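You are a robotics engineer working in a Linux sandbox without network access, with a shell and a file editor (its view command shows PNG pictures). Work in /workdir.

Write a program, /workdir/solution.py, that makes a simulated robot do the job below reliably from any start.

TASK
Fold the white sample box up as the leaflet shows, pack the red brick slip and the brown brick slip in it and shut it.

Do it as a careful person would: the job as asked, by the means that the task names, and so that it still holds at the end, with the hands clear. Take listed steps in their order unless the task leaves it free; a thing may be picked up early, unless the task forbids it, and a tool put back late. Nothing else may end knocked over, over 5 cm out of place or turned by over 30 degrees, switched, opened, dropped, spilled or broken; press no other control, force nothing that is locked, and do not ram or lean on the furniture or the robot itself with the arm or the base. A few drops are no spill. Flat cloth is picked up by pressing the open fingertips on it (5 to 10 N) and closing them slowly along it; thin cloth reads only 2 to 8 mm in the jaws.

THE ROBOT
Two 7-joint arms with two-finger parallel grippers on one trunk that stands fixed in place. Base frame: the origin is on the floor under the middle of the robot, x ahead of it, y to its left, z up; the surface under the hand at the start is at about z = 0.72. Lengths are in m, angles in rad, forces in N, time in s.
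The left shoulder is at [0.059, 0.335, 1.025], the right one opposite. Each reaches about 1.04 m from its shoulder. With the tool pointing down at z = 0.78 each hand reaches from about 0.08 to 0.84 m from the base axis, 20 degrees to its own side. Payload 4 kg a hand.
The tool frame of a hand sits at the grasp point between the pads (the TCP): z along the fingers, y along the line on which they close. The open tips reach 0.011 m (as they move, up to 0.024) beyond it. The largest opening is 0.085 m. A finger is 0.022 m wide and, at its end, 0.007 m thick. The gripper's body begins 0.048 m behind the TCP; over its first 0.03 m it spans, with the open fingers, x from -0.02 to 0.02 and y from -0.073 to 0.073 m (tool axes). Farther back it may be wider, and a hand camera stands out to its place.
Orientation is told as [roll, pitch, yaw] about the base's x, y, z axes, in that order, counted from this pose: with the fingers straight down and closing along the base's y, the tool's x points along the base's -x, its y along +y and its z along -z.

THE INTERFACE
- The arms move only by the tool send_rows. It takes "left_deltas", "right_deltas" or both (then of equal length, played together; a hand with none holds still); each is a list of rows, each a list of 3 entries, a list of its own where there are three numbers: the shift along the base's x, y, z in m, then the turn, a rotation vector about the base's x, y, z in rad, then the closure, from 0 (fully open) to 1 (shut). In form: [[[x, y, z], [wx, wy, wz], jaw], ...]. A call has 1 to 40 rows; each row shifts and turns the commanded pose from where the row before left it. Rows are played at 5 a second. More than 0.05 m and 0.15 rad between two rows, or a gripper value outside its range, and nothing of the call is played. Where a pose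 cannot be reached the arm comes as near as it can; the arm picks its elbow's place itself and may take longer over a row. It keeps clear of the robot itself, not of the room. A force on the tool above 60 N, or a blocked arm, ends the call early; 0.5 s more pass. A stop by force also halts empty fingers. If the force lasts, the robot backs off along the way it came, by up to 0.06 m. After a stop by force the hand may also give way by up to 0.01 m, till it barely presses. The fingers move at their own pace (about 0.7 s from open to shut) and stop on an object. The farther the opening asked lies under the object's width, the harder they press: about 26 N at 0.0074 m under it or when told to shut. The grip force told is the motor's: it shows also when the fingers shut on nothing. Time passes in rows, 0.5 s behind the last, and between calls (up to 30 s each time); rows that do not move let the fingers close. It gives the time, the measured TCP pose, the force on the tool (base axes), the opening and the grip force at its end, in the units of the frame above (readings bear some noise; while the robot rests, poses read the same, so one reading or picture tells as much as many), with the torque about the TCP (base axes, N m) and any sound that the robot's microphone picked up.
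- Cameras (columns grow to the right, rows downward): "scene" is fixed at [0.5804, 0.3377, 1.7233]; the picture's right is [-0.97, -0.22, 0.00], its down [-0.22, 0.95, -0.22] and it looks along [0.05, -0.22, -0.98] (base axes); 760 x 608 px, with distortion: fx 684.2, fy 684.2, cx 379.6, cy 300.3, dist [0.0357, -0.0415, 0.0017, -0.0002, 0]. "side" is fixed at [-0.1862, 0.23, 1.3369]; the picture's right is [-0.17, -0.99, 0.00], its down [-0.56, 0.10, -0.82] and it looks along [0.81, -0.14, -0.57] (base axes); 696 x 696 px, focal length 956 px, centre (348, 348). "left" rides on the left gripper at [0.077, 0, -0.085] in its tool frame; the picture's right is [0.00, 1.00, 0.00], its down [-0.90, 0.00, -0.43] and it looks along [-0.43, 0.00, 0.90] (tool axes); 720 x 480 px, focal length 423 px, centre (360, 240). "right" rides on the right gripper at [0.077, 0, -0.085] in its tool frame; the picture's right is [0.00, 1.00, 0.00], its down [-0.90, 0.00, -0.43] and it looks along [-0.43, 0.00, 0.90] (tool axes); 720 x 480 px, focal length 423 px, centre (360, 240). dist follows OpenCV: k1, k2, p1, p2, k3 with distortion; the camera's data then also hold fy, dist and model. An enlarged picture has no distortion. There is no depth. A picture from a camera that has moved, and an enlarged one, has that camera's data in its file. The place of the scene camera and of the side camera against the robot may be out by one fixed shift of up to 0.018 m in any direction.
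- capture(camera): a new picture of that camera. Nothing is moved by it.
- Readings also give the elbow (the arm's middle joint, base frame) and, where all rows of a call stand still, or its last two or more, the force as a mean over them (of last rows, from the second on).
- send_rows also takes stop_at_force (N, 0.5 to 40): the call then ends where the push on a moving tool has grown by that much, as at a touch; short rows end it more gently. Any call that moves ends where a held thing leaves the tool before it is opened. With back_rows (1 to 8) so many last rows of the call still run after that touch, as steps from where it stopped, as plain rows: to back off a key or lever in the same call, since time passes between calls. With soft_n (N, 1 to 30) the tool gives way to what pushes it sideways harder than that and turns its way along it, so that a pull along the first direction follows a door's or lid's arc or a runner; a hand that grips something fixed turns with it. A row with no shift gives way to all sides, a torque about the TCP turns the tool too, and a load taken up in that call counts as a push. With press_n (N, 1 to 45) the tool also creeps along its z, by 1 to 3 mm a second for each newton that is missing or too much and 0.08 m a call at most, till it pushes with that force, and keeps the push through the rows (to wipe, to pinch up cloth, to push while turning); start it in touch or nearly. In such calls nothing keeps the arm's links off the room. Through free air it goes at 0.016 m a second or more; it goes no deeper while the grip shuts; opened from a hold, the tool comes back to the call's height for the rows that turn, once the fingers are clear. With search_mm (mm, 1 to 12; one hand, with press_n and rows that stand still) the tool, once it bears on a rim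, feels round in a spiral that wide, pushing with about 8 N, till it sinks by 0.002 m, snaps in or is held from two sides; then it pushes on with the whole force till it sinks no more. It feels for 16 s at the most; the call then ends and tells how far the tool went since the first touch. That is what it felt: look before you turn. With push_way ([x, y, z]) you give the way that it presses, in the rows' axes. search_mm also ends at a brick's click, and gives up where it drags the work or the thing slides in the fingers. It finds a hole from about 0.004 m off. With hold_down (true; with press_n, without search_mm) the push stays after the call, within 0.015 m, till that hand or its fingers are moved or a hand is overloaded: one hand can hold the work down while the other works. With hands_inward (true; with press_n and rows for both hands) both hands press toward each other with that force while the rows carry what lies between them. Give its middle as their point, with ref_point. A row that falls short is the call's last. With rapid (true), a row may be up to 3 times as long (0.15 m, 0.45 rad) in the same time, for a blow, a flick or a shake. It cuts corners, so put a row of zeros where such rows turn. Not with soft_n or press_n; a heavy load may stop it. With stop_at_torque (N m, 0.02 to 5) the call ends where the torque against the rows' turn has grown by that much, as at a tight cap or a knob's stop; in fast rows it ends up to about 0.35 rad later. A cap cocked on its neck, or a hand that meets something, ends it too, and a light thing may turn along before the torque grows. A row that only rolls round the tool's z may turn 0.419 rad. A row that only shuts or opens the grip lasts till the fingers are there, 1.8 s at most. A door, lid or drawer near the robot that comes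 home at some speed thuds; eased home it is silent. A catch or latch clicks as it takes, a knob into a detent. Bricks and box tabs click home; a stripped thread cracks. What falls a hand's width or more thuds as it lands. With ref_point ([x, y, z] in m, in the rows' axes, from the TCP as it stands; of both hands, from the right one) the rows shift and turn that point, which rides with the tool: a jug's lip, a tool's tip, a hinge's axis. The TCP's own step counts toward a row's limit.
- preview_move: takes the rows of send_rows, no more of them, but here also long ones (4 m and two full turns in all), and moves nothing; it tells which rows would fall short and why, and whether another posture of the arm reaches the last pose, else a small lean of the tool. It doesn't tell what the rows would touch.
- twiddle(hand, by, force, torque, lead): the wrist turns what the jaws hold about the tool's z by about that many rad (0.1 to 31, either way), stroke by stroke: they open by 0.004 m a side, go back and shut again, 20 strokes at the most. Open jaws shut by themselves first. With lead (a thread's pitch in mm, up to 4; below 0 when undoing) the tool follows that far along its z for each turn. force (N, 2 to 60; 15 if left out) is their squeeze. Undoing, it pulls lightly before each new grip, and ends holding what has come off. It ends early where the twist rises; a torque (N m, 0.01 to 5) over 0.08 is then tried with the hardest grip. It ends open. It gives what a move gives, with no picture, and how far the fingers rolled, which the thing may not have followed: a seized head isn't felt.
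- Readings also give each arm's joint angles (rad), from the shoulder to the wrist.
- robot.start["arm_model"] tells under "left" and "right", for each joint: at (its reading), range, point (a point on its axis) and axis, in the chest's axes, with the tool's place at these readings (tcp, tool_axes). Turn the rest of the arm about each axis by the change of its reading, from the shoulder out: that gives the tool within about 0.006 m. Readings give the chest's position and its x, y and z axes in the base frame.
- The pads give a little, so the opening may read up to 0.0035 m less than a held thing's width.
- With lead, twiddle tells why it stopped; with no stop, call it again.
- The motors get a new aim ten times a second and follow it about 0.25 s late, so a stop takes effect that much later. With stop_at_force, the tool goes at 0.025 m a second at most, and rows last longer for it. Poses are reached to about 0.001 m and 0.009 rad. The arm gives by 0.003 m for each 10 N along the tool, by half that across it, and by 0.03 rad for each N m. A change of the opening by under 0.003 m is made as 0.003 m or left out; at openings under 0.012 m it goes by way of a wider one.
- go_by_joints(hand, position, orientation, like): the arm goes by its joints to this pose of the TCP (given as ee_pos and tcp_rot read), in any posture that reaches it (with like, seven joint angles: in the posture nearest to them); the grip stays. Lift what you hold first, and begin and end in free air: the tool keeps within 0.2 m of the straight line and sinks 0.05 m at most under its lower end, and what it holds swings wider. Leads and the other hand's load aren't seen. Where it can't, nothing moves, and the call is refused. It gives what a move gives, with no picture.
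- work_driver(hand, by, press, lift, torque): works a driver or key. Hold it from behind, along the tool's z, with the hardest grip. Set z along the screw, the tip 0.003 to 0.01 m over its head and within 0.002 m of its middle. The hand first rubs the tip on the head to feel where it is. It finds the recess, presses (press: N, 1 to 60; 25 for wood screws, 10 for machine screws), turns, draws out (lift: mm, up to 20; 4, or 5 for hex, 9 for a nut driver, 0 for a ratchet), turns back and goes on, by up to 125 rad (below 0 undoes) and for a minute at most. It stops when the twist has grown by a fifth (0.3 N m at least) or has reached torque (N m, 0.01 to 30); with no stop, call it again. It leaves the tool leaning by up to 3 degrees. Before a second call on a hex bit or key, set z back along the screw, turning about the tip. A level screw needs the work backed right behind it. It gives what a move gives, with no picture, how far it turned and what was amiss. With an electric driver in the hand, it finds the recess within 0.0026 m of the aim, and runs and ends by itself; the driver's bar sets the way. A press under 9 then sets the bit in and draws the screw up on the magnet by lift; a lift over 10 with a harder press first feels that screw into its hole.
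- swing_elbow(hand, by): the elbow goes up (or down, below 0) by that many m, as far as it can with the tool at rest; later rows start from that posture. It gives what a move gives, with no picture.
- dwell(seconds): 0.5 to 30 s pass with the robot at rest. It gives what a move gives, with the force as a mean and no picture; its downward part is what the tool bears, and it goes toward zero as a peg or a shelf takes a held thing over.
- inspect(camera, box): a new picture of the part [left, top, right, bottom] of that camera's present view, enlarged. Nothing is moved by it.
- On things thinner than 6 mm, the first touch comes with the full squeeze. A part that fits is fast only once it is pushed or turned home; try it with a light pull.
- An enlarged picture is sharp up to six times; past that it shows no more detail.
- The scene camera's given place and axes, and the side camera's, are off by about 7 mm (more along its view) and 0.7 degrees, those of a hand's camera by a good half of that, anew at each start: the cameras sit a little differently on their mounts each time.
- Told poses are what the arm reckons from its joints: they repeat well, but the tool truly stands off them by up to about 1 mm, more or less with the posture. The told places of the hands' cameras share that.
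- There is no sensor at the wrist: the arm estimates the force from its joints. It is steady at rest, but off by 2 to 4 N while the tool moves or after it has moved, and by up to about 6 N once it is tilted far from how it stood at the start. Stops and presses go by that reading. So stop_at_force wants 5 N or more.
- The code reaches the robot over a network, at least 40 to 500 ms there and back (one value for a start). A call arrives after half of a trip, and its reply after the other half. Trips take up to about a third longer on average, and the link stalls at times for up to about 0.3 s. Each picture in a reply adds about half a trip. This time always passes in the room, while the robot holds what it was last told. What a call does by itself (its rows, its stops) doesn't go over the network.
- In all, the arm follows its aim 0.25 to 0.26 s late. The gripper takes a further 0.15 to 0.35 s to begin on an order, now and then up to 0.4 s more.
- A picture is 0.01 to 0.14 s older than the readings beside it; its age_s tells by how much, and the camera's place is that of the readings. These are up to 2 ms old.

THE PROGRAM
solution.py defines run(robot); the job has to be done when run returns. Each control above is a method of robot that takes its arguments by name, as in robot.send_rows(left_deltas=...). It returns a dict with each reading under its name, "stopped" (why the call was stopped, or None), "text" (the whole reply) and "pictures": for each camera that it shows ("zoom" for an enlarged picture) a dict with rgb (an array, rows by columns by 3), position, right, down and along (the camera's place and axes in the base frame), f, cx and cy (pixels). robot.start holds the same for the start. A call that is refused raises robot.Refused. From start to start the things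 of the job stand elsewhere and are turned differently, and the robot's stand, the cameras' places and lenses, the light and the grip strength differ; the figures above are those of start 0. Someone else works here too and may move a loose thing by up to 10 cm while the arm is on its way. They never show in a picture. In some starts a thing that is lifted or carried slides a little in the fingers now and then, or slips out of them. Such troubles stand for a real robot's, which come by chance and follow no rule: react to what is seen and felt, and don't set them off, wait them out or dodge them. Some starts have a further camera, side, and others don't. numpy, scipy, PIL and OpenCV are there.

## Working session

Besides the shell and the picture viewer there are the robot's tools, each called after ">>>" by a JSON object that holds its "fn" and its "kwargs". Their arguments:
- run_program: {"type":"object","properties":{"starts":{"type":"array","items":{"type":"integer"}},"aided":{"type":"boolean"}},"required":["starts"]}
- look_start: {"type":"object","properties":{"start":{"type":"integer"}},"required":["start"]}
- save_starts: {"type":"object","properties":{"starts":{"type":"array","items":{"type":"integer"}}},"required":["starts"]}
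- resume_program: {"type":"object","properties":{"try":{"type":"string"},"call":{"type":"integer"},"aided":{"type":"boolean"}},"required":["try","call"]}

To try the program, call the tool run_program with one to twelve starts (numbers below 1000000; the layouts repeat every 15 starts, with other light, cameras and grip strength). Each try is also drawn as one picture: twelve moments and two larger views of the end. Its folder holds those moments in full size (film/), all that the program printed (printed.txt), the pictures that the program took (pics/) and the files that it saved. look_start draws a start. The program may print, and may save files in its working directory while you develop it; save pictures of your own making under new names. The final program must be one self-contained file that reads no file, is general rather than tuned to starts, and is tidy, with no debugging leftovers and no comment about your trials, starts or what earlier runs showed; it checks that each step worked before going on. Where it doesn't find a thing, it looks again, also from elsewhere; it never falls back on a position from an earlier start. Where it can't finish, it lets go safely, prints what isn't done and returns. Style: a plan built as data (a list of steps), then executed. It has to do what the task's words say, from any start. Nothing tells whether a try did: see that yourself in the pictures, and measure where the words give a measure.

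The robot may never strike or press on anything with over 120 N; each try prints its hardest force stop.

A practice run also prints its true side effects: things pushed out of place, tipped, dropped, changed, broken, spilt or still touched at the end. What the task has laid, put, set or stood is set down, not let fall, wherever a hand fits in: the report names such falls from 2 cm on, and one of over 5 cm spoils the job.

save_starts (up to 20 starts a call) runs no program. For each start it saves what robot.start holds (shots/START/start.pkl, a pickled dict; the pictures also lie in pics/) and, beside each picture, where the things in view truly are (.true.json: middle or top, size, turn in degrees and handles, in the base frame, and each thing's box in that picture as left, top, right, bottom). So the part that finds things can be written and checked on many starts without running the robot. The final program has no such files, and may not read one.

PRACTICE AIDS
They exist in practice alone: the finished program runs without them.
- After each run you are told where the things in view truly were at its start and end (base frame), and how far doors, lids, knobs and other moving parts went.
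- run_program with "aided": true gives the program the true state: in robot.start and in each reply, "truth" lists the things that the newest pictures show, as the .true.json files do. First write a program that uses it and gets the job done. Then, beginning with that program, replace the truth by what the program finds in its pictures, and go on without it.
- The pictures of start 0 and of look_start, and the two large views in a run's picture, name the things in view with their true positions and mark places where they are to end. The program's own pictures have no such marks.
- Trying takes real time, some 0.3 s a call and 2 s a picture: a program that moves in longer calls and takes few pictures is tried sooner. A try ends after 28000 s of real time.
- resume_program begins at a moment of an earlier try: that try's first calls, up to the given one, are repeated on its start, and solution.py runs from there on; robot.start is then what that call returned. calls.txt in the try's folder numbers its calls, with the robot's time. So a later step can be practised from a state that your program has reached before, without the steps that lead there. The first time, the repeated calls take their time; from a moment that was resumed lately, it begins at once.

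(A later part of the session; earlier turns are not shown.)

```bash
cd /workdir; ls; ls dev runs | head -100; wc -l dev/*.py
```

```text
dev
pics
runs
shots
solution.py
start0
v
dev:
b.sh
core.py
dbg.py
e1.py
e2.py
e3.py
e4.py
e5.py
ex.py
fake.py
fitc.py
geo.py
job.py
lib0.py
m.py
maps.py
model.py
off.py
plan.py
poses.pkl
sheet.py
truth.py
vis.py

runs:
002_start0
003_start0
004_start0
005_start0
006_start0
007_start0
008_start0
009_start0
010_start0
011_start0
012_start0
013_start0
014_start0
015_start0
016_start0
017_start0
018_start0
019_start0
020_start0
021_start0
022_start0
023_start0
024_start0
025_start0
026_start0
027_start0
028_start0
029_start0
030_start0
031_start0
032_start0
033_start0
034_start0
035_start0
  151 dev/core.py
   25 dev/dbg.py
   24 dev/e1.py
    8 dev/e2.py
    6 dev/e3.py
    5 dev/e4.py
    4 dev/e5.py
   18 dev/ex.py
   19 dev/fake.py
   25 dev/fitc.py
   25 dev/geo.py
  362 dev/job.py
   50 dev/lib0.py
   11 dev/m.py
   14 dev/maps.py
   91 dev/model.py
    8 dev/off.py
   65 dev/plan.py
   20 dev/sheet.py
   36 dev/truth.py
   16 dev/vis.py
  983 total
```

```bash
cd /workdir; cat dev/core.py dev/model.py dev/plan.py
```

```text
import numpy as np
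import cv2
from scipy.spatial.transform import Rotation

HANDS = ("left", "right")
UP = np.array([0.0, 0.0, 1.0])


def vec(*values):
    return np.array(values, float)


def unit(v):
    return v / np.maximum(np.linalg.norm(v, axis=-1, keepdims=True), 1e-9)


def heading(degrees):
    a = np.radians(degrees)
    return np.stack([np.cos(a), np.sin(a), np.zeros_like(a)], -1)


def turn(axis, degrees):
    return Rotation.from_rotvec(np.asarray(axis, float) * np.radians(degrees)).as_matrix()


def wrap(degrees):
    return (degrees + 180.0) % 360.0 - 180.0


# ---------------------------------------------------------------- the hand
# A pose is [x, y, z, lean x, lean y, yaw, gap]: the point between the ends of the fingers, the way
# in which the hand leans from there, the side on which its camera stands, and the jaws' opening.

OPEN = 85.0
FINGER_WIDTH, FINGER_THICKNESS = 22.0, 7.0
JOINT_STIFFNESS = vec(875, 875, 875, 875, 330, 330, 330)


def finger_length(gap):
    """How far the fingers end beyond the TCP; they swing on links as they open."""
    return np.sqrt(57.15 ** 2 - (np.asarray(gap) / 2 - 4.9) ** 2) * 0.964 - 31.3


def tool_axes(pose):
    pose = np.asarray(pose, float)
    flat = pose.reshape(-1, 7)
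    x = heading(flat[:, 5])
    upright = np.stack([x, np.cross(-UP, x), np.broadcast_to(-UP, x.shape)], -1)
    lean = np.radians(np.stack([-flat[:, 4], flat[:, 3], 0 * flat[:, 3]], -1))
    return (Rotation.from_rotvec(lean).as_matrix() @ upright).reshape(pose.shape[:-1] + (3, 3))


def tcp_of(pose):
    return pose[..., :3] - tool_axes(pose)[..., 2] * finger_length(pose[..., 6:7])


def tip_corners(pose):
    """Corners of the end of the shut fingers, from the pose's point."""
    corners = vec(*[(i * FINGER_WIDTH / 2, j * FINGER_THICKNESS, 0) for i in (-1, 1) for j in (-1, 1)])
    return corners @ tool_axes(pose).T


def placed(pose, point):
    return np.r_[point, pose[3:]]


def shifted(pose, by):
    return placed(pose, pose[:3] + by)


def gapped(pose, gap):
    return np.r_[pose[:6], gap]


class Arms:
    """Moves the hands along lists of poses and keeps what they last read."""

    def __init__(self, robot):
        self.robot = robot
        self.reply = robot.start
        self.aim = {}
        for hand in HANDS:
            self.aim[hand] = self.pose(hand)

    def pose(self, hand):
        axes = Rotation.from_euler("xyz", self.reply[hand + "_tcp_rot"]).as_matrix() @ np.diag([-1.0, 1.0, -1.0])
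        tcp = 1000 * vec(*self.reply[hand + "_ee_pos"])
        gap = self.aim[hand][6] if hand in self.aim else min(self.width(hand), OPEN)
        lean = unit(-axes[:2, 2]) * np.degrees(np.arccos(np.clip(-axes[2, 2], -1, 1)))
        x = Rotation.from_rotvec(np.radians([lean[1], -lean[0], 0])).apply(axes[:, 0])
        yaw = np.degrees(np.arctan2(x[1], x[0]))
        roll = np.degrees(self.reply[hand + "_joint angles"][6])
        near = self.aim[hand][5] if hand in self.aim else (-roll if hand == "left" else roll)
        return np.r_[tcp + axes[:, 2] * finger_length(gap), lean, near + wrap(yaw - near), gap]

    def force(self, hand):
        return vec(*self.reply[hand + "_contact_force"])

    def width(self, hand):
        return 1000 * self.reply[hand + "_width"]

    def give(self, hand):
        """How far the finger ends yield to a force on them, in mm per N."""
        model = self.robot.start["arm_model"][hand]
        points, axes = np.array(model["point"] + [model["tcp"]]), unit(np.array(model["axis"]))
        for i, change in enumerate(vec(*self.reply[hand + "_joint angles"]) - model["at"]):
            rotation = turn(axes[i], np.degrees(change))
            points[i + 1:] = (points[i + 1:] - points[i]) @ rotation.T + points[i]
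            axes[i + 1:] = axes[i + 1:] @ rotation.T
        along = tool_axes(self.aim[hand])[:, 2]
        levers = np.cross(axes, points[7] + along * finger_length(0) / 1000 - points[:7])
        return 1000 * levers.T @ (levers / JOINT_STIFFNESS[:, None]) + 0.25 * np.outer(along, along)

    def settle(self, *hands):
        """Counts further moves from where the hands stand."""
        for hand in hands:
            self.aim[hand] = self.pose(hand)

    @staticmethod
    def samples(start, ways, step):
        """The poses at the rows' ends; both hands come to their next goals together."""
        poses = {hand: [start[hand]] for hand in ways}
        for goals in zip(*ways.values()):
            legs = [(poses[hand][-1], goal) for hand, goal in zip(ways, goals)]
            length = max(np.linalg.norm(tcp_of(b) - tcp_of(a)) for a, b in legs)
            angle = max(np.linalg.norm((b - a)[3:5]) + abs(b[5] - a[5]) for a, b in legs)
            count = int(np.ceil(max(length / step, angle / 8.3, 1e-3)))
            for hand, (a, b) in zip(ways, legs):
                poses[hand] += [a + (b - a) * (i + 1) / count for i in range(count)]
        return {hand: np.array(p) for hand, p in poses.items()}

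    @staticmethod
    def rows(poses):
        axes = tool_axes(poses)
        shifts = np.diff(tcp_of(poses), axis=0) / 1000
        turns = Rotation.from_matrix(axes[1:] @ axes[:-1].transpose(0, 2, 1)).as_rotvec()
        jaws = np.clip(1 - poses[1:, 6] / OPEN, 0, 1)
        return [[s.tolist(), t.tolist(), float(j)] for s, t, j in zip(shifts, turns, jaws)]

    def move(self, ways, step=40.0, **options):
        """Plays the ways of one hand or both; tells whether they were played to their ends."""
        poses = self.samples(self.aim, ways, step)
        count = max(len(p) for p in poses.values())
        for first in range(0, count - 1, 40):
            part = {hand: p[first:first + 41] for hand, p in poses.items()}
            self.reply = self.robot.send_rows(**{h + "_deltas": self.rows(p) for h, p in part.items()}, **options)
            self.aim.update({hand: p[-1] for hand, p in part.items()})
            if self.reply["stopped"] or "as far as the arm can" in self.reply["text"]:
                self.settle(*ways)
                return False
        return True


# ---------------------------------------------------------------- the box
# The box's frame: origin on the table under the middle of the floor, y toward the lid, x to the right.
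# Each panel: its parent, the way out from its hinge, the hinge's distance that way, its flat outline.

CARD = 3.0
CREASE = 250.0


def mirrored(outline):
    return [(-x, y) for x, y in reversed(outline)]


def symmetric(half):
    return half + mirrored(half)


SIDE = [(81.5, -70.6), (121, -70.6), (121, 70.6), (81.5, 70.6)]
FRONT_EAR = [(84.5, -70.6), (84.5, -119.5), (110, -119.5), (119, -99.5), (119, -70.6)]
BACK_EAR = [(84.5, 70.6), (119, 70.6), (119, 95), (110, 115), (84.5, 115)]
WING = [(77.2, 117), (88, 120), (98, 128), (104.5, 139), (107, 152), (107, 232), (77.2, 243)]
PANELS = {
    "floor": (None, None, None, symmetric([(81.5, -74), (81.5, 74)])),
    "right side": ("floor", (1, 0), 81.5, SIDE),
    "left side": ("floor", (-1, 0), 81.5, mirrored(SIDE)),
    "right front ear": ("right side", (0, -1), 70.6, FRONT_EAR),
    "left front ear": ("left side", (0, -1), 70.6, mirrored(FRONT_EAR)),
    "right back ear": ("right side", (0, 1), 70.6, BACK_EAR),
    "left back ear": ("left side", (0, 1), 70.6, mirrored(BACK_EAR)),
    "front wall": ("floor", (0, -1), 74.0, symmetric([(83.5, -113.3), (83.5, -74)])),
    "wall top": ("front wall", (0, -1), 113.3, symmetric([(79, -120), (79, -113.3)])),
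    "inner wall": ("wall top", (0, -1), 120.0,
                   symmetric([(28, -156.5), (30, -159.5), (59, -159.5), (61, -156.5), (76, -156.5), (79, -120)])),
    "back wall": ("floor", (0, 1), 74.0, symmetric([(81.5, 74), (81.5, 113.2)])),
    "lid": ("back wall", (0, 1), 113.2, symmetric([(77.2, 113.2), (77.2, 251.2)])),
    "right lid wing": ("lid", (1, 0), 77.2, WING),
    "left lid wing": ("lid", (-1, 0), 77.2, mirrored(WING)),
    "lid flap": ("lid", (0, 1), 251.2, symmetric([(71, 251.2), (60, 281)])),
}


def along_outline(outline, spacing):
    """Points spread along a closed outline, and the outward normals there."""
    corners = np.array(outline, float)
    points, normals = [], []
    for a, b in zip(corners, np.roll(corners, -1, 0)):
        count = max(int(np.linalg.norm(b - a) / spacing + 0.5), 1)
        points += [a + (b - a) * (i + 0.5) / count for i in range(count)]
        normals += [unit(vec(b[1] - a[1], a[0] - b[0]))] * count
    return np.array(points), np.array(normals)


class Box:
    """Where the box lies and how far each panel is folded."""

    def __init__(self, origin, yaw, angles=None):
        self.origin, self.yaw = np.array(origin, float), float(yaw)
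        self.angles = dict.fromkeys(PANELS, 0.0)
        self.angles.update(angles or {})

    def copy(self, angles=None):
        return Box(self.origin, self.yaw, {**self.angles, **(angles or {})})

    def way(self, x, y, z=0.0):
        return turn(UP, self.yaw) @ vec(x, y, z)

    def at(self, x, y, z=0.0):
        return self.origin + self.way(x, y, z)

    def local(self, points):
        return (points - self.origin) @ turn(UP, self.yaw)

    def frame(self, name):
        """Rotation and shift that take a panel's flat points (z = 0 in mid-card) into the room."""
        parent, out, distance, _ = PANELS[name]
        if parent is None:
            return turn(UP, self.yaw), self.origin + UP * CARD / 2
        rotation, shift = self.frame(parent)
        hinge = vec(*out, 0) * distance
        fold = turn((out[1], -out[0], 0), self.angles[name])
        return rotation @ fold, shift + rotation @ (hinge - fold @ hinge)

    def on(self, name, points, height=0.0):
        rotation, shift = self.frame(name)
        return np.asarray(points, float) @ rotation[:, :2].T + rotation[:, 2] * height + shift

    def standing(self):
        """Points along all edges that stand off the table."""
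        points = np.vstack([self.on(name, along_outline(panel[3], 14)[0]) for name, panel in PANELS.items()])
        return points[points[:, 2] > self.origin[2] + 8]


# ---------------------------------------------------------------- room for the arms
# Balls that cover a hand, as x, y, z from the TCP and radius; those off the middle in y move with the jaws.

SHOULDERS = {"left": vec(59, 335, 1025), "right": vec(59, -335, 1025)}
UPPER_ARM, FOREARM, WRIST = 421.0, 314.0, 309.5
FINGER_BALLS = [(0, 4, 12, 12), (0, 6, -6, 13), (0, 16, -26, 17), (0, 34, -44, 17), (0, 48, -62, 17)]
BODY_BALLS = [(0, 0, -62, 30), (0, 0, -95, 44), (0, 0, -135, 46), (0, 0, -180, 48), (0, 0, -225, 48), (0, 0, -268, 50),
              (0, 0, -310, 54), (80, 0, -90, 27), (55, 0, -108, 18), (56, 26, -165, 26), (56, -26, -165, 26),
              (-50, 0, -105, 22), (-50, 0, -125, 22)]
BALLS = np.array([(x, s * y, z, r) for x, y, z, r in FINGER_BALLS for s in (1, -1)] + BODY_BALLS, float)
SPREAD = np.array([s * k for k in (0.5, 0.5, 0.45, 0.28, 0.12) for s in (1, -1)] + [0] * len(BODY_BALLS))
WRIST_BALL = 2 * len(FINGER_BALLS) + 6
RADII = np.r_[BALLS[:, 3], [50] * 4]


def posture(hand, poses):
    """For each pose: the centres of the balls that cover hand and forearm, and the arm's ease there (below 0: none)."""
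    axes, tcp = tool_axes(poses), tcp_of(poses)
    along = axes[..., 2]
    wrist = tcp - WRIST * along
    line = wrist - SHOULDERS[hand]
    span = np.linalg.norm(line, axis=-1, keepdims=True)
    ahead = np.clip((span ** 2 + UPPER_ARM ** 2 - FOREARM ** 2) / (2 * span), 0, UPPER_ARM)
    rise = unit(UP - unit(line) * unit(line)[..., 2:])
    elbow = SHOULDERS[hand] + unit(line) * ahead + rise * np.sqrt(UPPER_ARM ** 2 - ahead ** 2)
    forearm = unit(wrist - elbow)
    bend = np.degrees(np.arccos(np.clip((forearm * along).sum(-1), -1, 1)))
    hinge = unit(np.cross(along, forearm))
    roll = np.degrees(np.arctan2((hinge * axes[..., 0]).sum(-1), (hinge * axes[..., 1]).sum(-1)))
    twist = poses[..., 5] - np.degrees(np.arctan2(line[..., 1], line[..., 0]))
    sideways = np.degrees(np.arccos(np.clip((hinge * np.cross(unit(line), rise)).sum(-1), -1, 1)))
    ease = np.min([(712 - span[..., 0]) / 2, span[..., 0] - 330, bend - 10, 106 - bend, 158 - abs(roll),
                   165 - abs(twist), 100 - sideways], 0)
    local = BALLS[:, :3] + SPREAD[:, None] * vec(0, 1, 0) * poses[..., None, 6:7]
    balls = tcp[..., None, :] + np.einsum("...ij,...kj->...ki", axes, local)
    arm = wrist[..., None, :] + (elbow - wrist)[..., None, :] * vec(0.2, 0.45, 0.7, 1)[:, None]
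    return np.concatenate([balls, arm], -2), ease


def distances(a, b):
    """Between all points of a and all of b, over their last but one axes."""
    squares = (a * a).sum(-1)[..., :, None] + (b * b).sum(-1)[..., None, :] - 2 * a @ np.swapaxes(b, -1, -2)
    return np.sqrt(np.maximum(squares, 0))


def room_between(balls, others):
    return (distances(balls, others) - RADII[:, None] - RADII).min((-1, -2))


def room_from(points, balls, skip=0):
    if not len(points):
        return np.full(balls.shape[:-2], 999.0)
    return (distances(balls[..., skip:, :], points).min(-1) - RADII[skip:]).min(-1)


def stances(leans, yaws, gap=0.0):
    """Poses without a place, for all leans and all yaws and their full turns."""
    yaws = [wrap(yaw) + more for yaw in yaws for more in (-360, 0, 360) if abs(wrap(yaw) + more) < 215]
    return np.array([(0, 0, 0, lean[0], lean[1], yaw, gap) for lean in leans for yaw in yaws], float)


def leans_around(sizes, count=12):
    return [size * heading(a) for size in sizes for a in (np.arange(count) * 360.0 / count if size else [0.0])]
```

```bash
cd /workdir; cat dev/job.py
```

```text
# ---------------------------------------------------------------- the job

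HOVER = 12.0
CLEAR = 80.0
ROOM = 20.0
MOST_OFFSET = 33.0


class Failed(Exception):
    """A step did not work out."""


def other(hand):
    return HANDS[hand == "left"]


def lowest(pose):
    return -tip_corners(pose)[:, 2].min()


class Job:
    def __init__(self, robot):
        self.arms = Arms(robot)
        self.box = None

    # -- choosing postures

    def rate(self, hand, poses, edges, skip):
        """Cost of each row of poses for a hand (infinite where it can't be), and the balls that it fills."""
        balls, ease = posture(hand, poses)
        ease = ease.min(1)
        room = np.minimum(self.room_from_things(balls).min(1), room_from(edges, balls, skip).min(1) + 4)
        cost = abs(poses[:, 0, 5] - self.arms.aim[hand][5]) / 200 - np.minimum(ease, 15) / 10 - np.minimum(room, 20) / 10
        return np.where((ease > 0) & (room > 5), cost, np.inf), balls

    def share(self, work, spots, shapes, lean=(0, 0, 0)):
        """Chooses which hand works and which holds, and how each leans.

        work: rows of poses, any one of which would do the work; spots: where the other hand may press.
        """
        edges = np.vstack([shape.standing() for shape in shapes] + [np.zeros((0, 3))])
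        holds = stances(leans_around((0, 12, 22, 32, 42)), np.arange(0, 360, 30))
        holds = holds[abs((holds[:, 3:5] * heading(holds[:, 5] + 90)[:, :2]).sum(1)) < 17]
        holds[:, 2] = [lowest(pose) for pose in holds]
        holds = np.vstack([holds + np.r_[spot, 0, 0, 0, 0] for spot in spots])[:, None]
        best = (np.inf,)
        for hand in HANDS:
            work_cost, work_balls = self.rate(hand, work, edges, 8)
            work_cost += np.linalg.norm(work[:, 0, 3:5] - lean[:2], axis=1) / 10
            hold_cost, hold_balls = self.rate(other(hand), holds, edges, 0)
            hold_cost += (holds[:, 0, 3:5] ** 2).sum(1) / 700
            usable = np.argsort(hold_cost)[:min(np.isfinite(hold_cost).sum(), 600)]
            for i in np.argsort(work_cost)[:30]:
                if not len(usable) or work_cost[i] + hold_cost[usable[0]] - 4 >= best[0]:
                    break
                room = room_between(hold_balls[usable], work_balls[i]).min(1)
                apart = (work_balls[i, 0, :, 1] - hold_balls[usable, 0, :, 1]) * (1 if hand == "left" else -1)
                crossed = np.maximum(100 - apart[:, WRIST_BALL], 0) + np.maximum(-apart[:, 0], 0)
                cost = work_cost[i] + hold_cost[usable] - np.minimum(room, 36) / 9 + crossed / 40
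                cost[(room < 12) | (apart[:, WRIST_BALL] < 0)] = np.inf
                if cost.min() < best[0]:
                    best = cost.min(), hand, work[i], holds[usable[cost.argmin()], 0], room[cost.argmin()]
        if len(best) == 1:
            raise Failed("the hands find no room")
        print("  share", best[1], r1(self.box.local(best[2][0, :3])), r1(best[2][0, 3:]), "hold", r1(self.box.local(best[3][:3])), r1(best[3][3:]), "room", r1(best[4]))
        return best[1:4]

    def room_along(self, ways, start):
        """The least room that the hands have on their ways, from each other and from things."""
        poses = self.arms.samples(start, ways, 25.0)
        balls, room = {}, 999.0
        for hand in HANDS:
            balls[hand], ease = posture(hand, poses[hand])
            room = min(room, self.room_from_things(balls[hand]).min() + 10, 3 * (ease.min() - min(ease[0], 0)) + 45)
        return min(room, room_between(*balls.values()).min()), len(poses["left"])

    def travel(self, goals, height=CLEAR):
        """Takes the hands up, over and down to their goals by the shortest way that is free."""
        aim, level = self.arms.aim, self.box.origin[2] + height
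        goals = {**aim, **goals}

        def raised(poses):
            lift = max(level - min(pose[2] for pose in poses.values()), 0)
            return {h: shifted(pose, UP * np.clip(level + 70 - pose[2], 0, lift)) for h, pose in poses.items()}

        first, last = raised(aim), raised(goals)
        random = np.random.default_rng(0)

        def via(hand, share, swerve):
            pose = first[hand] + (last[hand] - first[hand]) * share
            pose[3:5] *= random.choice([0.0, 1.0])
            return shifted(pose, swerve)

        def detours():
            yield []
            for hand in HANDS:
                yield [{**first, hand: last[hand]}]
            for count in range(400):
                size = min(60 + 2 * count, 260)
                swerves = {h: size * random.random() * random.uniform((-1, 0, 0), (0.3, 1, 0.7)) * (1, side, 1)
                           for h, side in zip(HANDS, (1, -1))}
                shares = {h: np.sort(np.clip(random.uniform(-0.5, 1.5, 1 + count % 3), 0, 1)) for h in HANDS}
                yield [{h: via(h, shares[h][i], swerves[h]) for h in HANDS} for i in range(1 + count % 3)]

        best = (np.inf, -1.0, None)
        wanted = min([ROOM] + [self.room_along({h: [end[h]] for h in HANDS}, end)[0] - 2 for end in (first, last)])
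        for count, stages in enumerate(detours()):
            ways = {h: [stage[h] for stage in [first] + stages + [last, goals]] for h in HANDS}
            room, rows = self.room_along(ways, aim)
            best = min(best, (rows + 4 * max(wanted - room, 0), room, ways), key=lambda option: option[0])
            if best[1] >= wanted and not 2 < count < 60:
                break
        _, room, ways = best
        if room < 15: print("  travel room", r1(room), "legs", len(ways["left"]))
        if room < 0:
            raise Failed("the hands find no free way")
        if not self.arms.move(ways):
            raise Failed("the hands were stopped on their way")
        self.arms.settle(*HANDS)

    # -- folding

    def pushing(self, hand, pose, force):
        """What to aim at for the hand to stand at a pose while it pushes with a force."""
        offset = self.arms.give(hand) @ force
        return shifted(pose, offset * min(1, MOST_OFFSET / max(np.linalg.norm(offset), 1)))

    def follow(self, holder):
        """The box goes with the finger that holds it."""
        now = self.arms.pose(holder)[:3]
        self.box.origin[:2] += (now - self.held_at)[:2]
        self.held_at = now

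    def edge_stances(self, out):
        """Ways to stand the shut fingers against an edge that faces out."""
        across = np.cross(UP, out)
        facing = np.degrees(np.arctan2(out[1], out[0]))
        return stances([across * a + out for a in range(-27, 28, 3)], (facing, facing + 180))

    def take_hold(self, hand, start, hold, force, then=()):
        """Brings the working hand to its start and presses the box down with the other."""
        holder = other(hand)
        self.travel({hand: start, holder: shifted(hold, HOVER * UP)})
        press = [hold, self.pushing(holder, hold, force / 2), self.pushing(holder, hold, force)]
        self.arms.move({holder: press, hand: list(then) or [start] * 3}, step=9)
        self.held_at = hold[:3].copy()
        self.follow(holder)

    def release(self, holder):
        self.follow(holder)
        pose = self.arms.pose(holder)
        self.arms.move({holder: [pose, shifted(pose, HOVER * UP)]}, step=15)

    def raise_flap(self, name, reach, first, along, grip, spots, bends):
        """Lifts a flat flap by its edge and pushes it on through the given bends.

        A bend: where the leading corner of the fingers is (out from the hinge, up) and how it pushes (inward, up).
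        """
        box, arms = self.box, self.arms
        _, flat_out, distance, _ = PANELS[name]
        out = box.way(*flat_out)
        root = vec(*flat_out) * distance + vec(*along)
        lead, ground = FINGER_WIDTH / 2, 0.0

        def point(s, z):
            return box.at(*root, z + ground) + out * (s + lead)

        def stroke(s, z, inward=0.0, upward=0.0):
            return self.pushing(hand, placed(stance, point(s, z)), upward * UP - inward * out)

        def by_edge(radius, angle, below, squeeze):
            c, s = np.cos(np.radians(angle)), np.sin(np.radians(angle))
            bend = CREASE / radius * min(angle / 18, 1)
            return stroke(reach + radius * (c - 1) + 1.5 * s, max(1.5 + radius * s - 1.5 * c - below, 0),
                          squeeze * c + bend * s, bend * c - squeeze * s)

        keys = [(reach + 8, 2), (0, reach - 12), bends[-1][:2]]
        work = self.edge_stances(out)[:, None] + [np.r_[point(s, z), 0, 0, 0, 0] for s, z in keys]
        hand, way, hold = self.share(work, [box.at(*spot, CARD) for spot in spots], [box, box.copy({name: 90})])
        holder, stance = other(hand), way[0]
        lead = -(tip_corners(stance) @ out).min()
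        land = placed(stance, point(reach + 7, lowest(stance)))
        self.take_hold(hand, shifted(land, HOVER * UP), hold, grip / 4 * out - 42 * UP,
                       [shifted(land, 4 * UP), land, shifted(land, -4 * UP)])
        ground = arms.pose(hand)[2] - box.origin[2]
        arms.move({hand: [stroke(reach + 1, 0, 2, -4), stroke(reach, 0, grip, -3)]}, step=5)
        self.follow(holder)
        root += vec(*flat_out) * ((arms.pose(hand)[:3] - point(reach, 0)) @ out)
        self.dbg("edge %s" % r1(root), hand)
        arms.move({hand: [by_edge(first, angle, 0, grip) for angle in (7, 15, 24, 34)]}, step=6)
        self.dbg("lift", hand)
        self.follow(holder)
        below, squeeze = first * np.sin(np.radians(10)), grip * 0.85 * first / reach
        way = [stroke(reach + 7, first / 2), stroke(reach + 7, 2), stroke(reach + 3, 0, 0, -2), stroke(reach, 0, squeeze, -2)]
        for angle in (14, 22, 31, 41, 53, 65, 77, 90):
            slide = max(angle - 41, 0) / 49
            way.append(by_edge(reach, angle, below + (0.3 * min(reach, 55) - below) * slide, squeeze * max(1 - angle / 75, 0)))
        way += [stroke(*bend) for bend in bends]
        if self.slow:
            for w in way[3:]:
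                arms.move({hand: way[:4] if w is way[3] else [w]}, step=8)
                self.dbg("bend", hand)
        else:
            arms.move({hand: way + way[-1:]}, step=8)
        self.follow(holder)
        self.dbg("over", hand)
        return hand, stroke

    def fold_flap(self, name, reach, along, grip, spots, end, stiffest=CREASE):
        """Bends a flap so far over that it springs back to stand up."""
        radius = 0.74 * reach

        def bend(angle, share=1.0):
            c, s = np.cos(np.radians(angle)), np.sin(np.radians(angle))
            push = share * np.interp(angle, (132, 148), (CREASE, stiffest)) / radius
            return radius * c + 1.5 * s, 1.5 + radius * s - 1.5 * c, push * s, push * c

        bends = [bend(angle) for angle in np.linspace(90, end, int((end - 90) / 9) + 1)[1:]]
        hand, stroke = self.raise_flap(name, reach, reach, along, grip, spots, bends)
        back = [stroke(*bend(angle, 0)) for angle in np.linspace(end - 15, 70, 7)]
        self.arms.move({hand: back + [stroke(reach * 0.6, reach + 12)]}, step=8)
        self.release(other(hand))
        self.box.angles[name] = 0.547 * (end - 12)
        self.dbg("done", hand)

    def sweep(self, name, stance, angles):
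        """Places for the fingers that hold an ear at these angles."""
        _, flat_out, distance, outline = PANELS[name]
        axes = tool_axes(stance)
        outside = [(i * 11, j * half, -up) for i in (-1, 1) for j in (-1, 1) for half, up in ((7, 0), (14, 6), (19, 25))]
        outside = vec(*outside) @ axes.T
        poses = []
        for angle in angles:
            shape = self.box.copy({name: angle})
            rotation, _ = shape.frame(name)
            root = shape.on(name, (np.sign(outline[0][0]) * 100, flat_out[1] * distance))
            ahead, normal = rotation[:, 1] * flat_out[1], -rotation[:, 2]
            wanted = (self.box.origin[2] + 11 + lowest(stance), root @ ahead + 24 + 12 * axes[:, 2] @ ahead,
                      root @ normal + CARD / 2 - (outside @ normal).min())
            poses.append(placed(stance, np.linalg.solve([UP, ahead, normal], wanted)))
        return np.array(poses)

    def fold_ear(self, name, end):
        box = self.box
        x, y = np.sign(PANELS[name][3][0][0]), PANELS[name][1][1]
        upright = self.sweep(name, np.zeros(7), (-55, 60, 110, end))
        leans = [box.way(x * a, y * b) for a in (-8, 0, 8) for b in (-8, 0, 8, 16, 24)]
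        work = stances(leans, (box.yaw, box.yaw + 180))[:, None] + upright
        spots = [box.at(-x * a, -y * b, CARD) for a, b in ((-15, -10), (0, 0), (25, 20))]
        hand, way, hold = self.share(work, spots, [box, box.copy({name: 90})], box.way(0, 16 * y))
        start = self.sweep(name, way[0], [box.angles[name] - 22])[0]
        self.take_hold(hand, shifted(start, 36 * UP), hold, -38 * UP, [shifted(start, 18 * UP), start, start])
        way = list(self.sweep(name, way[0], np.linspace(box.angles[name] - 10, end, 15)))
        if self.slow:
            self.dbg("start", hand)
            for i in range(0, 15, 2):
                self.arms.move({hand: way[max(i - 1, 0):i + 1]}, step=12)
                self.dbg("sweep", hand)
        self.arms.move({hand: way[-1:] * 2 if self.slow else way + way[-1:]}, step=9)
        self.dbg("over", hand)
        back = list(self.sweep(name, way[0], np.linspace(end - 20, 60, 6)))
        self.arms.move({hand: back + [shifted(back[-1], 40 * UP)]}, step=12)
        self.release(other(hand))
        box.angles[name] = 0.547 * (end - 12)
        self.dbg("done", hand)

    def front_chain(self, front, top, inner, radius):
        """A point on the back of the inner wall, and the force there that keeps the creases so bent."""
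        ways = [self.box.way(0, -np.cos(a), np.sin(a)) for a in np.radians(np.cumsum([front, top, inner]))]
        axis = self.box.way(-1, 0)
        from_inner = radius * ways[2] + CARD / 2 * np.cross(ways[2], axis)
        from_front = 39.3 * ways[0] + 6.7 * ways[1] + from_inner
        moments = [1.2 * CREASE * min(front / 18, 1), 1.13 * CREASE * min(inner / 18, 1), 0]
        force = np.linalg.solve([np.cross(axis, from_front), np.cross(axis, from_inner), axis], moments)
        return self.box.at(0, -74, CARD / 2) + from_front, force * min(1, 20 / np.linalg.norm(force))

    def raise_front(self):
        box, arms = self.box, self.arms
        out = box.way(0, -1)
        # front wall, wall top, inner wall, how far the fingers end short of the edge, their lean
        lift = [(0, 4, 4, 0, 0), (0, 8, 8, 0, 0), (0, 13, 13, 0, 0), (0, 17, 18, 0, 0)]
        bends = [(0, 5, 6, 7, 0), (0, 11, 12, 7, 2), (0, 17, 19, 7, 6), (2, 17, 29, 7, 10),
                 (4, 17, 39, 7, 12), (6, 17, 51, 7, 13), (7, 17, 65, 8, 13), (7, 17, 80, 9, 12), (7, 17, 95, 9, 9),
                 (5, 17, 110, 9, 6), (3, 16, 125, 9, 3), (2, 15, 140, 9, 3), (1, 15, 152, 9, 3),
                 (2, 15, 120, 9, 0), (2, 12, 90, 9, 0)]

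        def poses(stances, front, top, inner, short, lean):
            stances = stances - np.r_[0, 0, 0, lean * out[:2], 0, 0]
            on_face = front + top + inner > 90 + lean
            point, force = self.front_chain(front, top, inner, 36.5 - short * on_face)
            if not on_face:
                point = point - short * turn(box.way(-1, 0), lean) @ UP
            leads = [min(tip_corners(stance), key=lambda corner: corner @ (out + UP / 4)) for stance in stances]
            stances[:, :3] = point - leads + np.outer(leads @ box.way(1, 0), box.way(1, 0))
            return stances, force

        stances = self.edge_stances(out)
        work = np.stack([poses(stances, *bends[i])[0] for i in (0, 6, -1)], 1)
        spots = [box.at(x, y, CARD) for x in (-15, 0, 15) for y in (40, 58)]
        hand, way, hold = self.share(work, spots, [box, box.copy({"front wall": 90, "inner wall": 90})])
        holder, stance = other(hand), way[0]
        lead = -(tip_corners(stance) @ out).min()
        land = placed(stance, box.at(0, -156.5 - lead - 7, lowest(stance)))
        self.take_hold(hand, shifted(land, HOVER * UP), hold, 5 * out - 42 * UP, [shifted(land, 4 * UP), land, shifted(land, -4 * UP)])
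        land[2] = arms.pose(hand)[2]
        edge = shifted(land, -7 * out)
        arms.move({hand: [self.pushing(hand, shifted(edge, out), -2 * out - 4 * UP), self.pushing(hand, edge, -19 * out - 3 * UP)]}, step=5)
        self.follow(holder)
        error = out * ((arms.pose(hand) - edge)[:3] @ out) + UP * (land[2] - lowest(stance) - box.origin[2])
        self.dbg("edge %s" % r1(error), hand)

        def stroke(bend):
            (pose,), force = poses(stance[None], *bend)
            return self.pushing(hand, shifted(pose, error), force)

        arms.move({hand: [stroke(bend) for bend in lift]}, step=6)
        self.dbg("lift", hand)
        arms.move({hand: [shifted(land, 20 * UP), shifted(land, 2 * UP), shifted(land, -2 * UP - 3 * out)]}, step=8)
        way = [stroke(bend) for bend in bends]
        arms.move({hand: way}, step=7)
        self.dbg("creased", hand)

        def apex(angle, squeeze, upward=0.0):
            c, s = np.cos(np.radians(angle)), np.sin(np.radians(angle))
            bend = CREASE / 40 * min(angle / 18, 1)
            pose = shifted(edge, box.way(0, 82.5 - 47.5 * c, 47.5 * s) + error * vec(1, 1, 0))
            return self.pushing(hand, pose, box.way(0, squeeze * c + bend * s, bend * c - squeeze * s + upward))

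        behind = shifted(apex(0, 0), 12 * out)
        arms.move({hand: [shifted(behind, 28 * UP), shifted(behind, 3 * UP), apex(0, -6, -3), apex(0, 20, -3)]}, step=8)
        self.dbg("apex", hand)
        arms.move({hand: [apex(angle, 20) for angle in (7, 15, 24, 34, 42)]}, step=6)
        self.dbg("prised", hand)
        arms.move({hand: [shifted(behind, 35 * UP), shifted(behind, 60 * UP)]}, step=12)
        self.release(holder)
        box.angles.update({"front wall": 16, "wall top": 6, "inner wall": 77})
        self.dbg("done", hand)

    def roll_front(self):
        box, arms = self.box, self.arms
        # the outer finger's end, the lean to the front, the gap
        path = [(-142, 50, 18, 58, 0, 0), (-128, 8, 18, 58, 0, 0), (-115, 8, 18, 58, 3, 3), (-108, 20, 20, 58, 4, 5),
                (-98, 29, 25, 58, 6, 4), (-87, 34, 32, 58, 7, 2), (-75, 36, 38, 58, 9, 0), (-75, 36, 38, 33, 7, -3),
                (-75, 29, 30, 30, 3, -12), (-75.5, 24, 20, 29, 0, -13), (-75.5, 19, 9, 24, 0, -12),
                (-75.5, 16, 2, 18, 0, -8), (-75.5, 14, 0, 13, 0, -5), (-70.6, 14, 0, 0, 0, -5)]

        def poses(stances, y, z, lean, gap, *_):
            middle = box.at(0, y + gap / 2 * np.cos(np.radians(lean)), z + gap / 2 * np.sin(np.radians(lean)))
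            return stances + np.r_[middle, box.way(0, -lean)[:2], 0, gap]

        options = stances([box.way(x, 0) for x in range(-24, 25, 6)], (box.yaw, box.yaw + 180))
        work = np.stack([poses(options, *path[i]) for i in (-1, 1, 6)], 1)
        shapes = [box.copy({"front wall": 0, "wall top": 0, "inner wall": 0})]
        hand, way, hold = self.share(work, [box.at(x, y, CARD) for x in (-15, 0, 15) for y in (40, 58)], shapes)
        stance = np.r_[0, 0, 0, way[0, 3:]]
        way = [poses(stance, *stage) for stage in path]
        self.take_hold(hand, way[0], hold, -38 * UP)
        for pose, stage in zip(way[1:], path[1:]):
            arms.move({hand: [self.pushing(hand, pose, box.way(0, *stage[4:]))] * 2}, step=3 if stage[3] < 50 else 8)
            if stage[0] > -80: self.dbg("%s w=%.1f" % (stage[:4], arms.width(hand)), hand)
```

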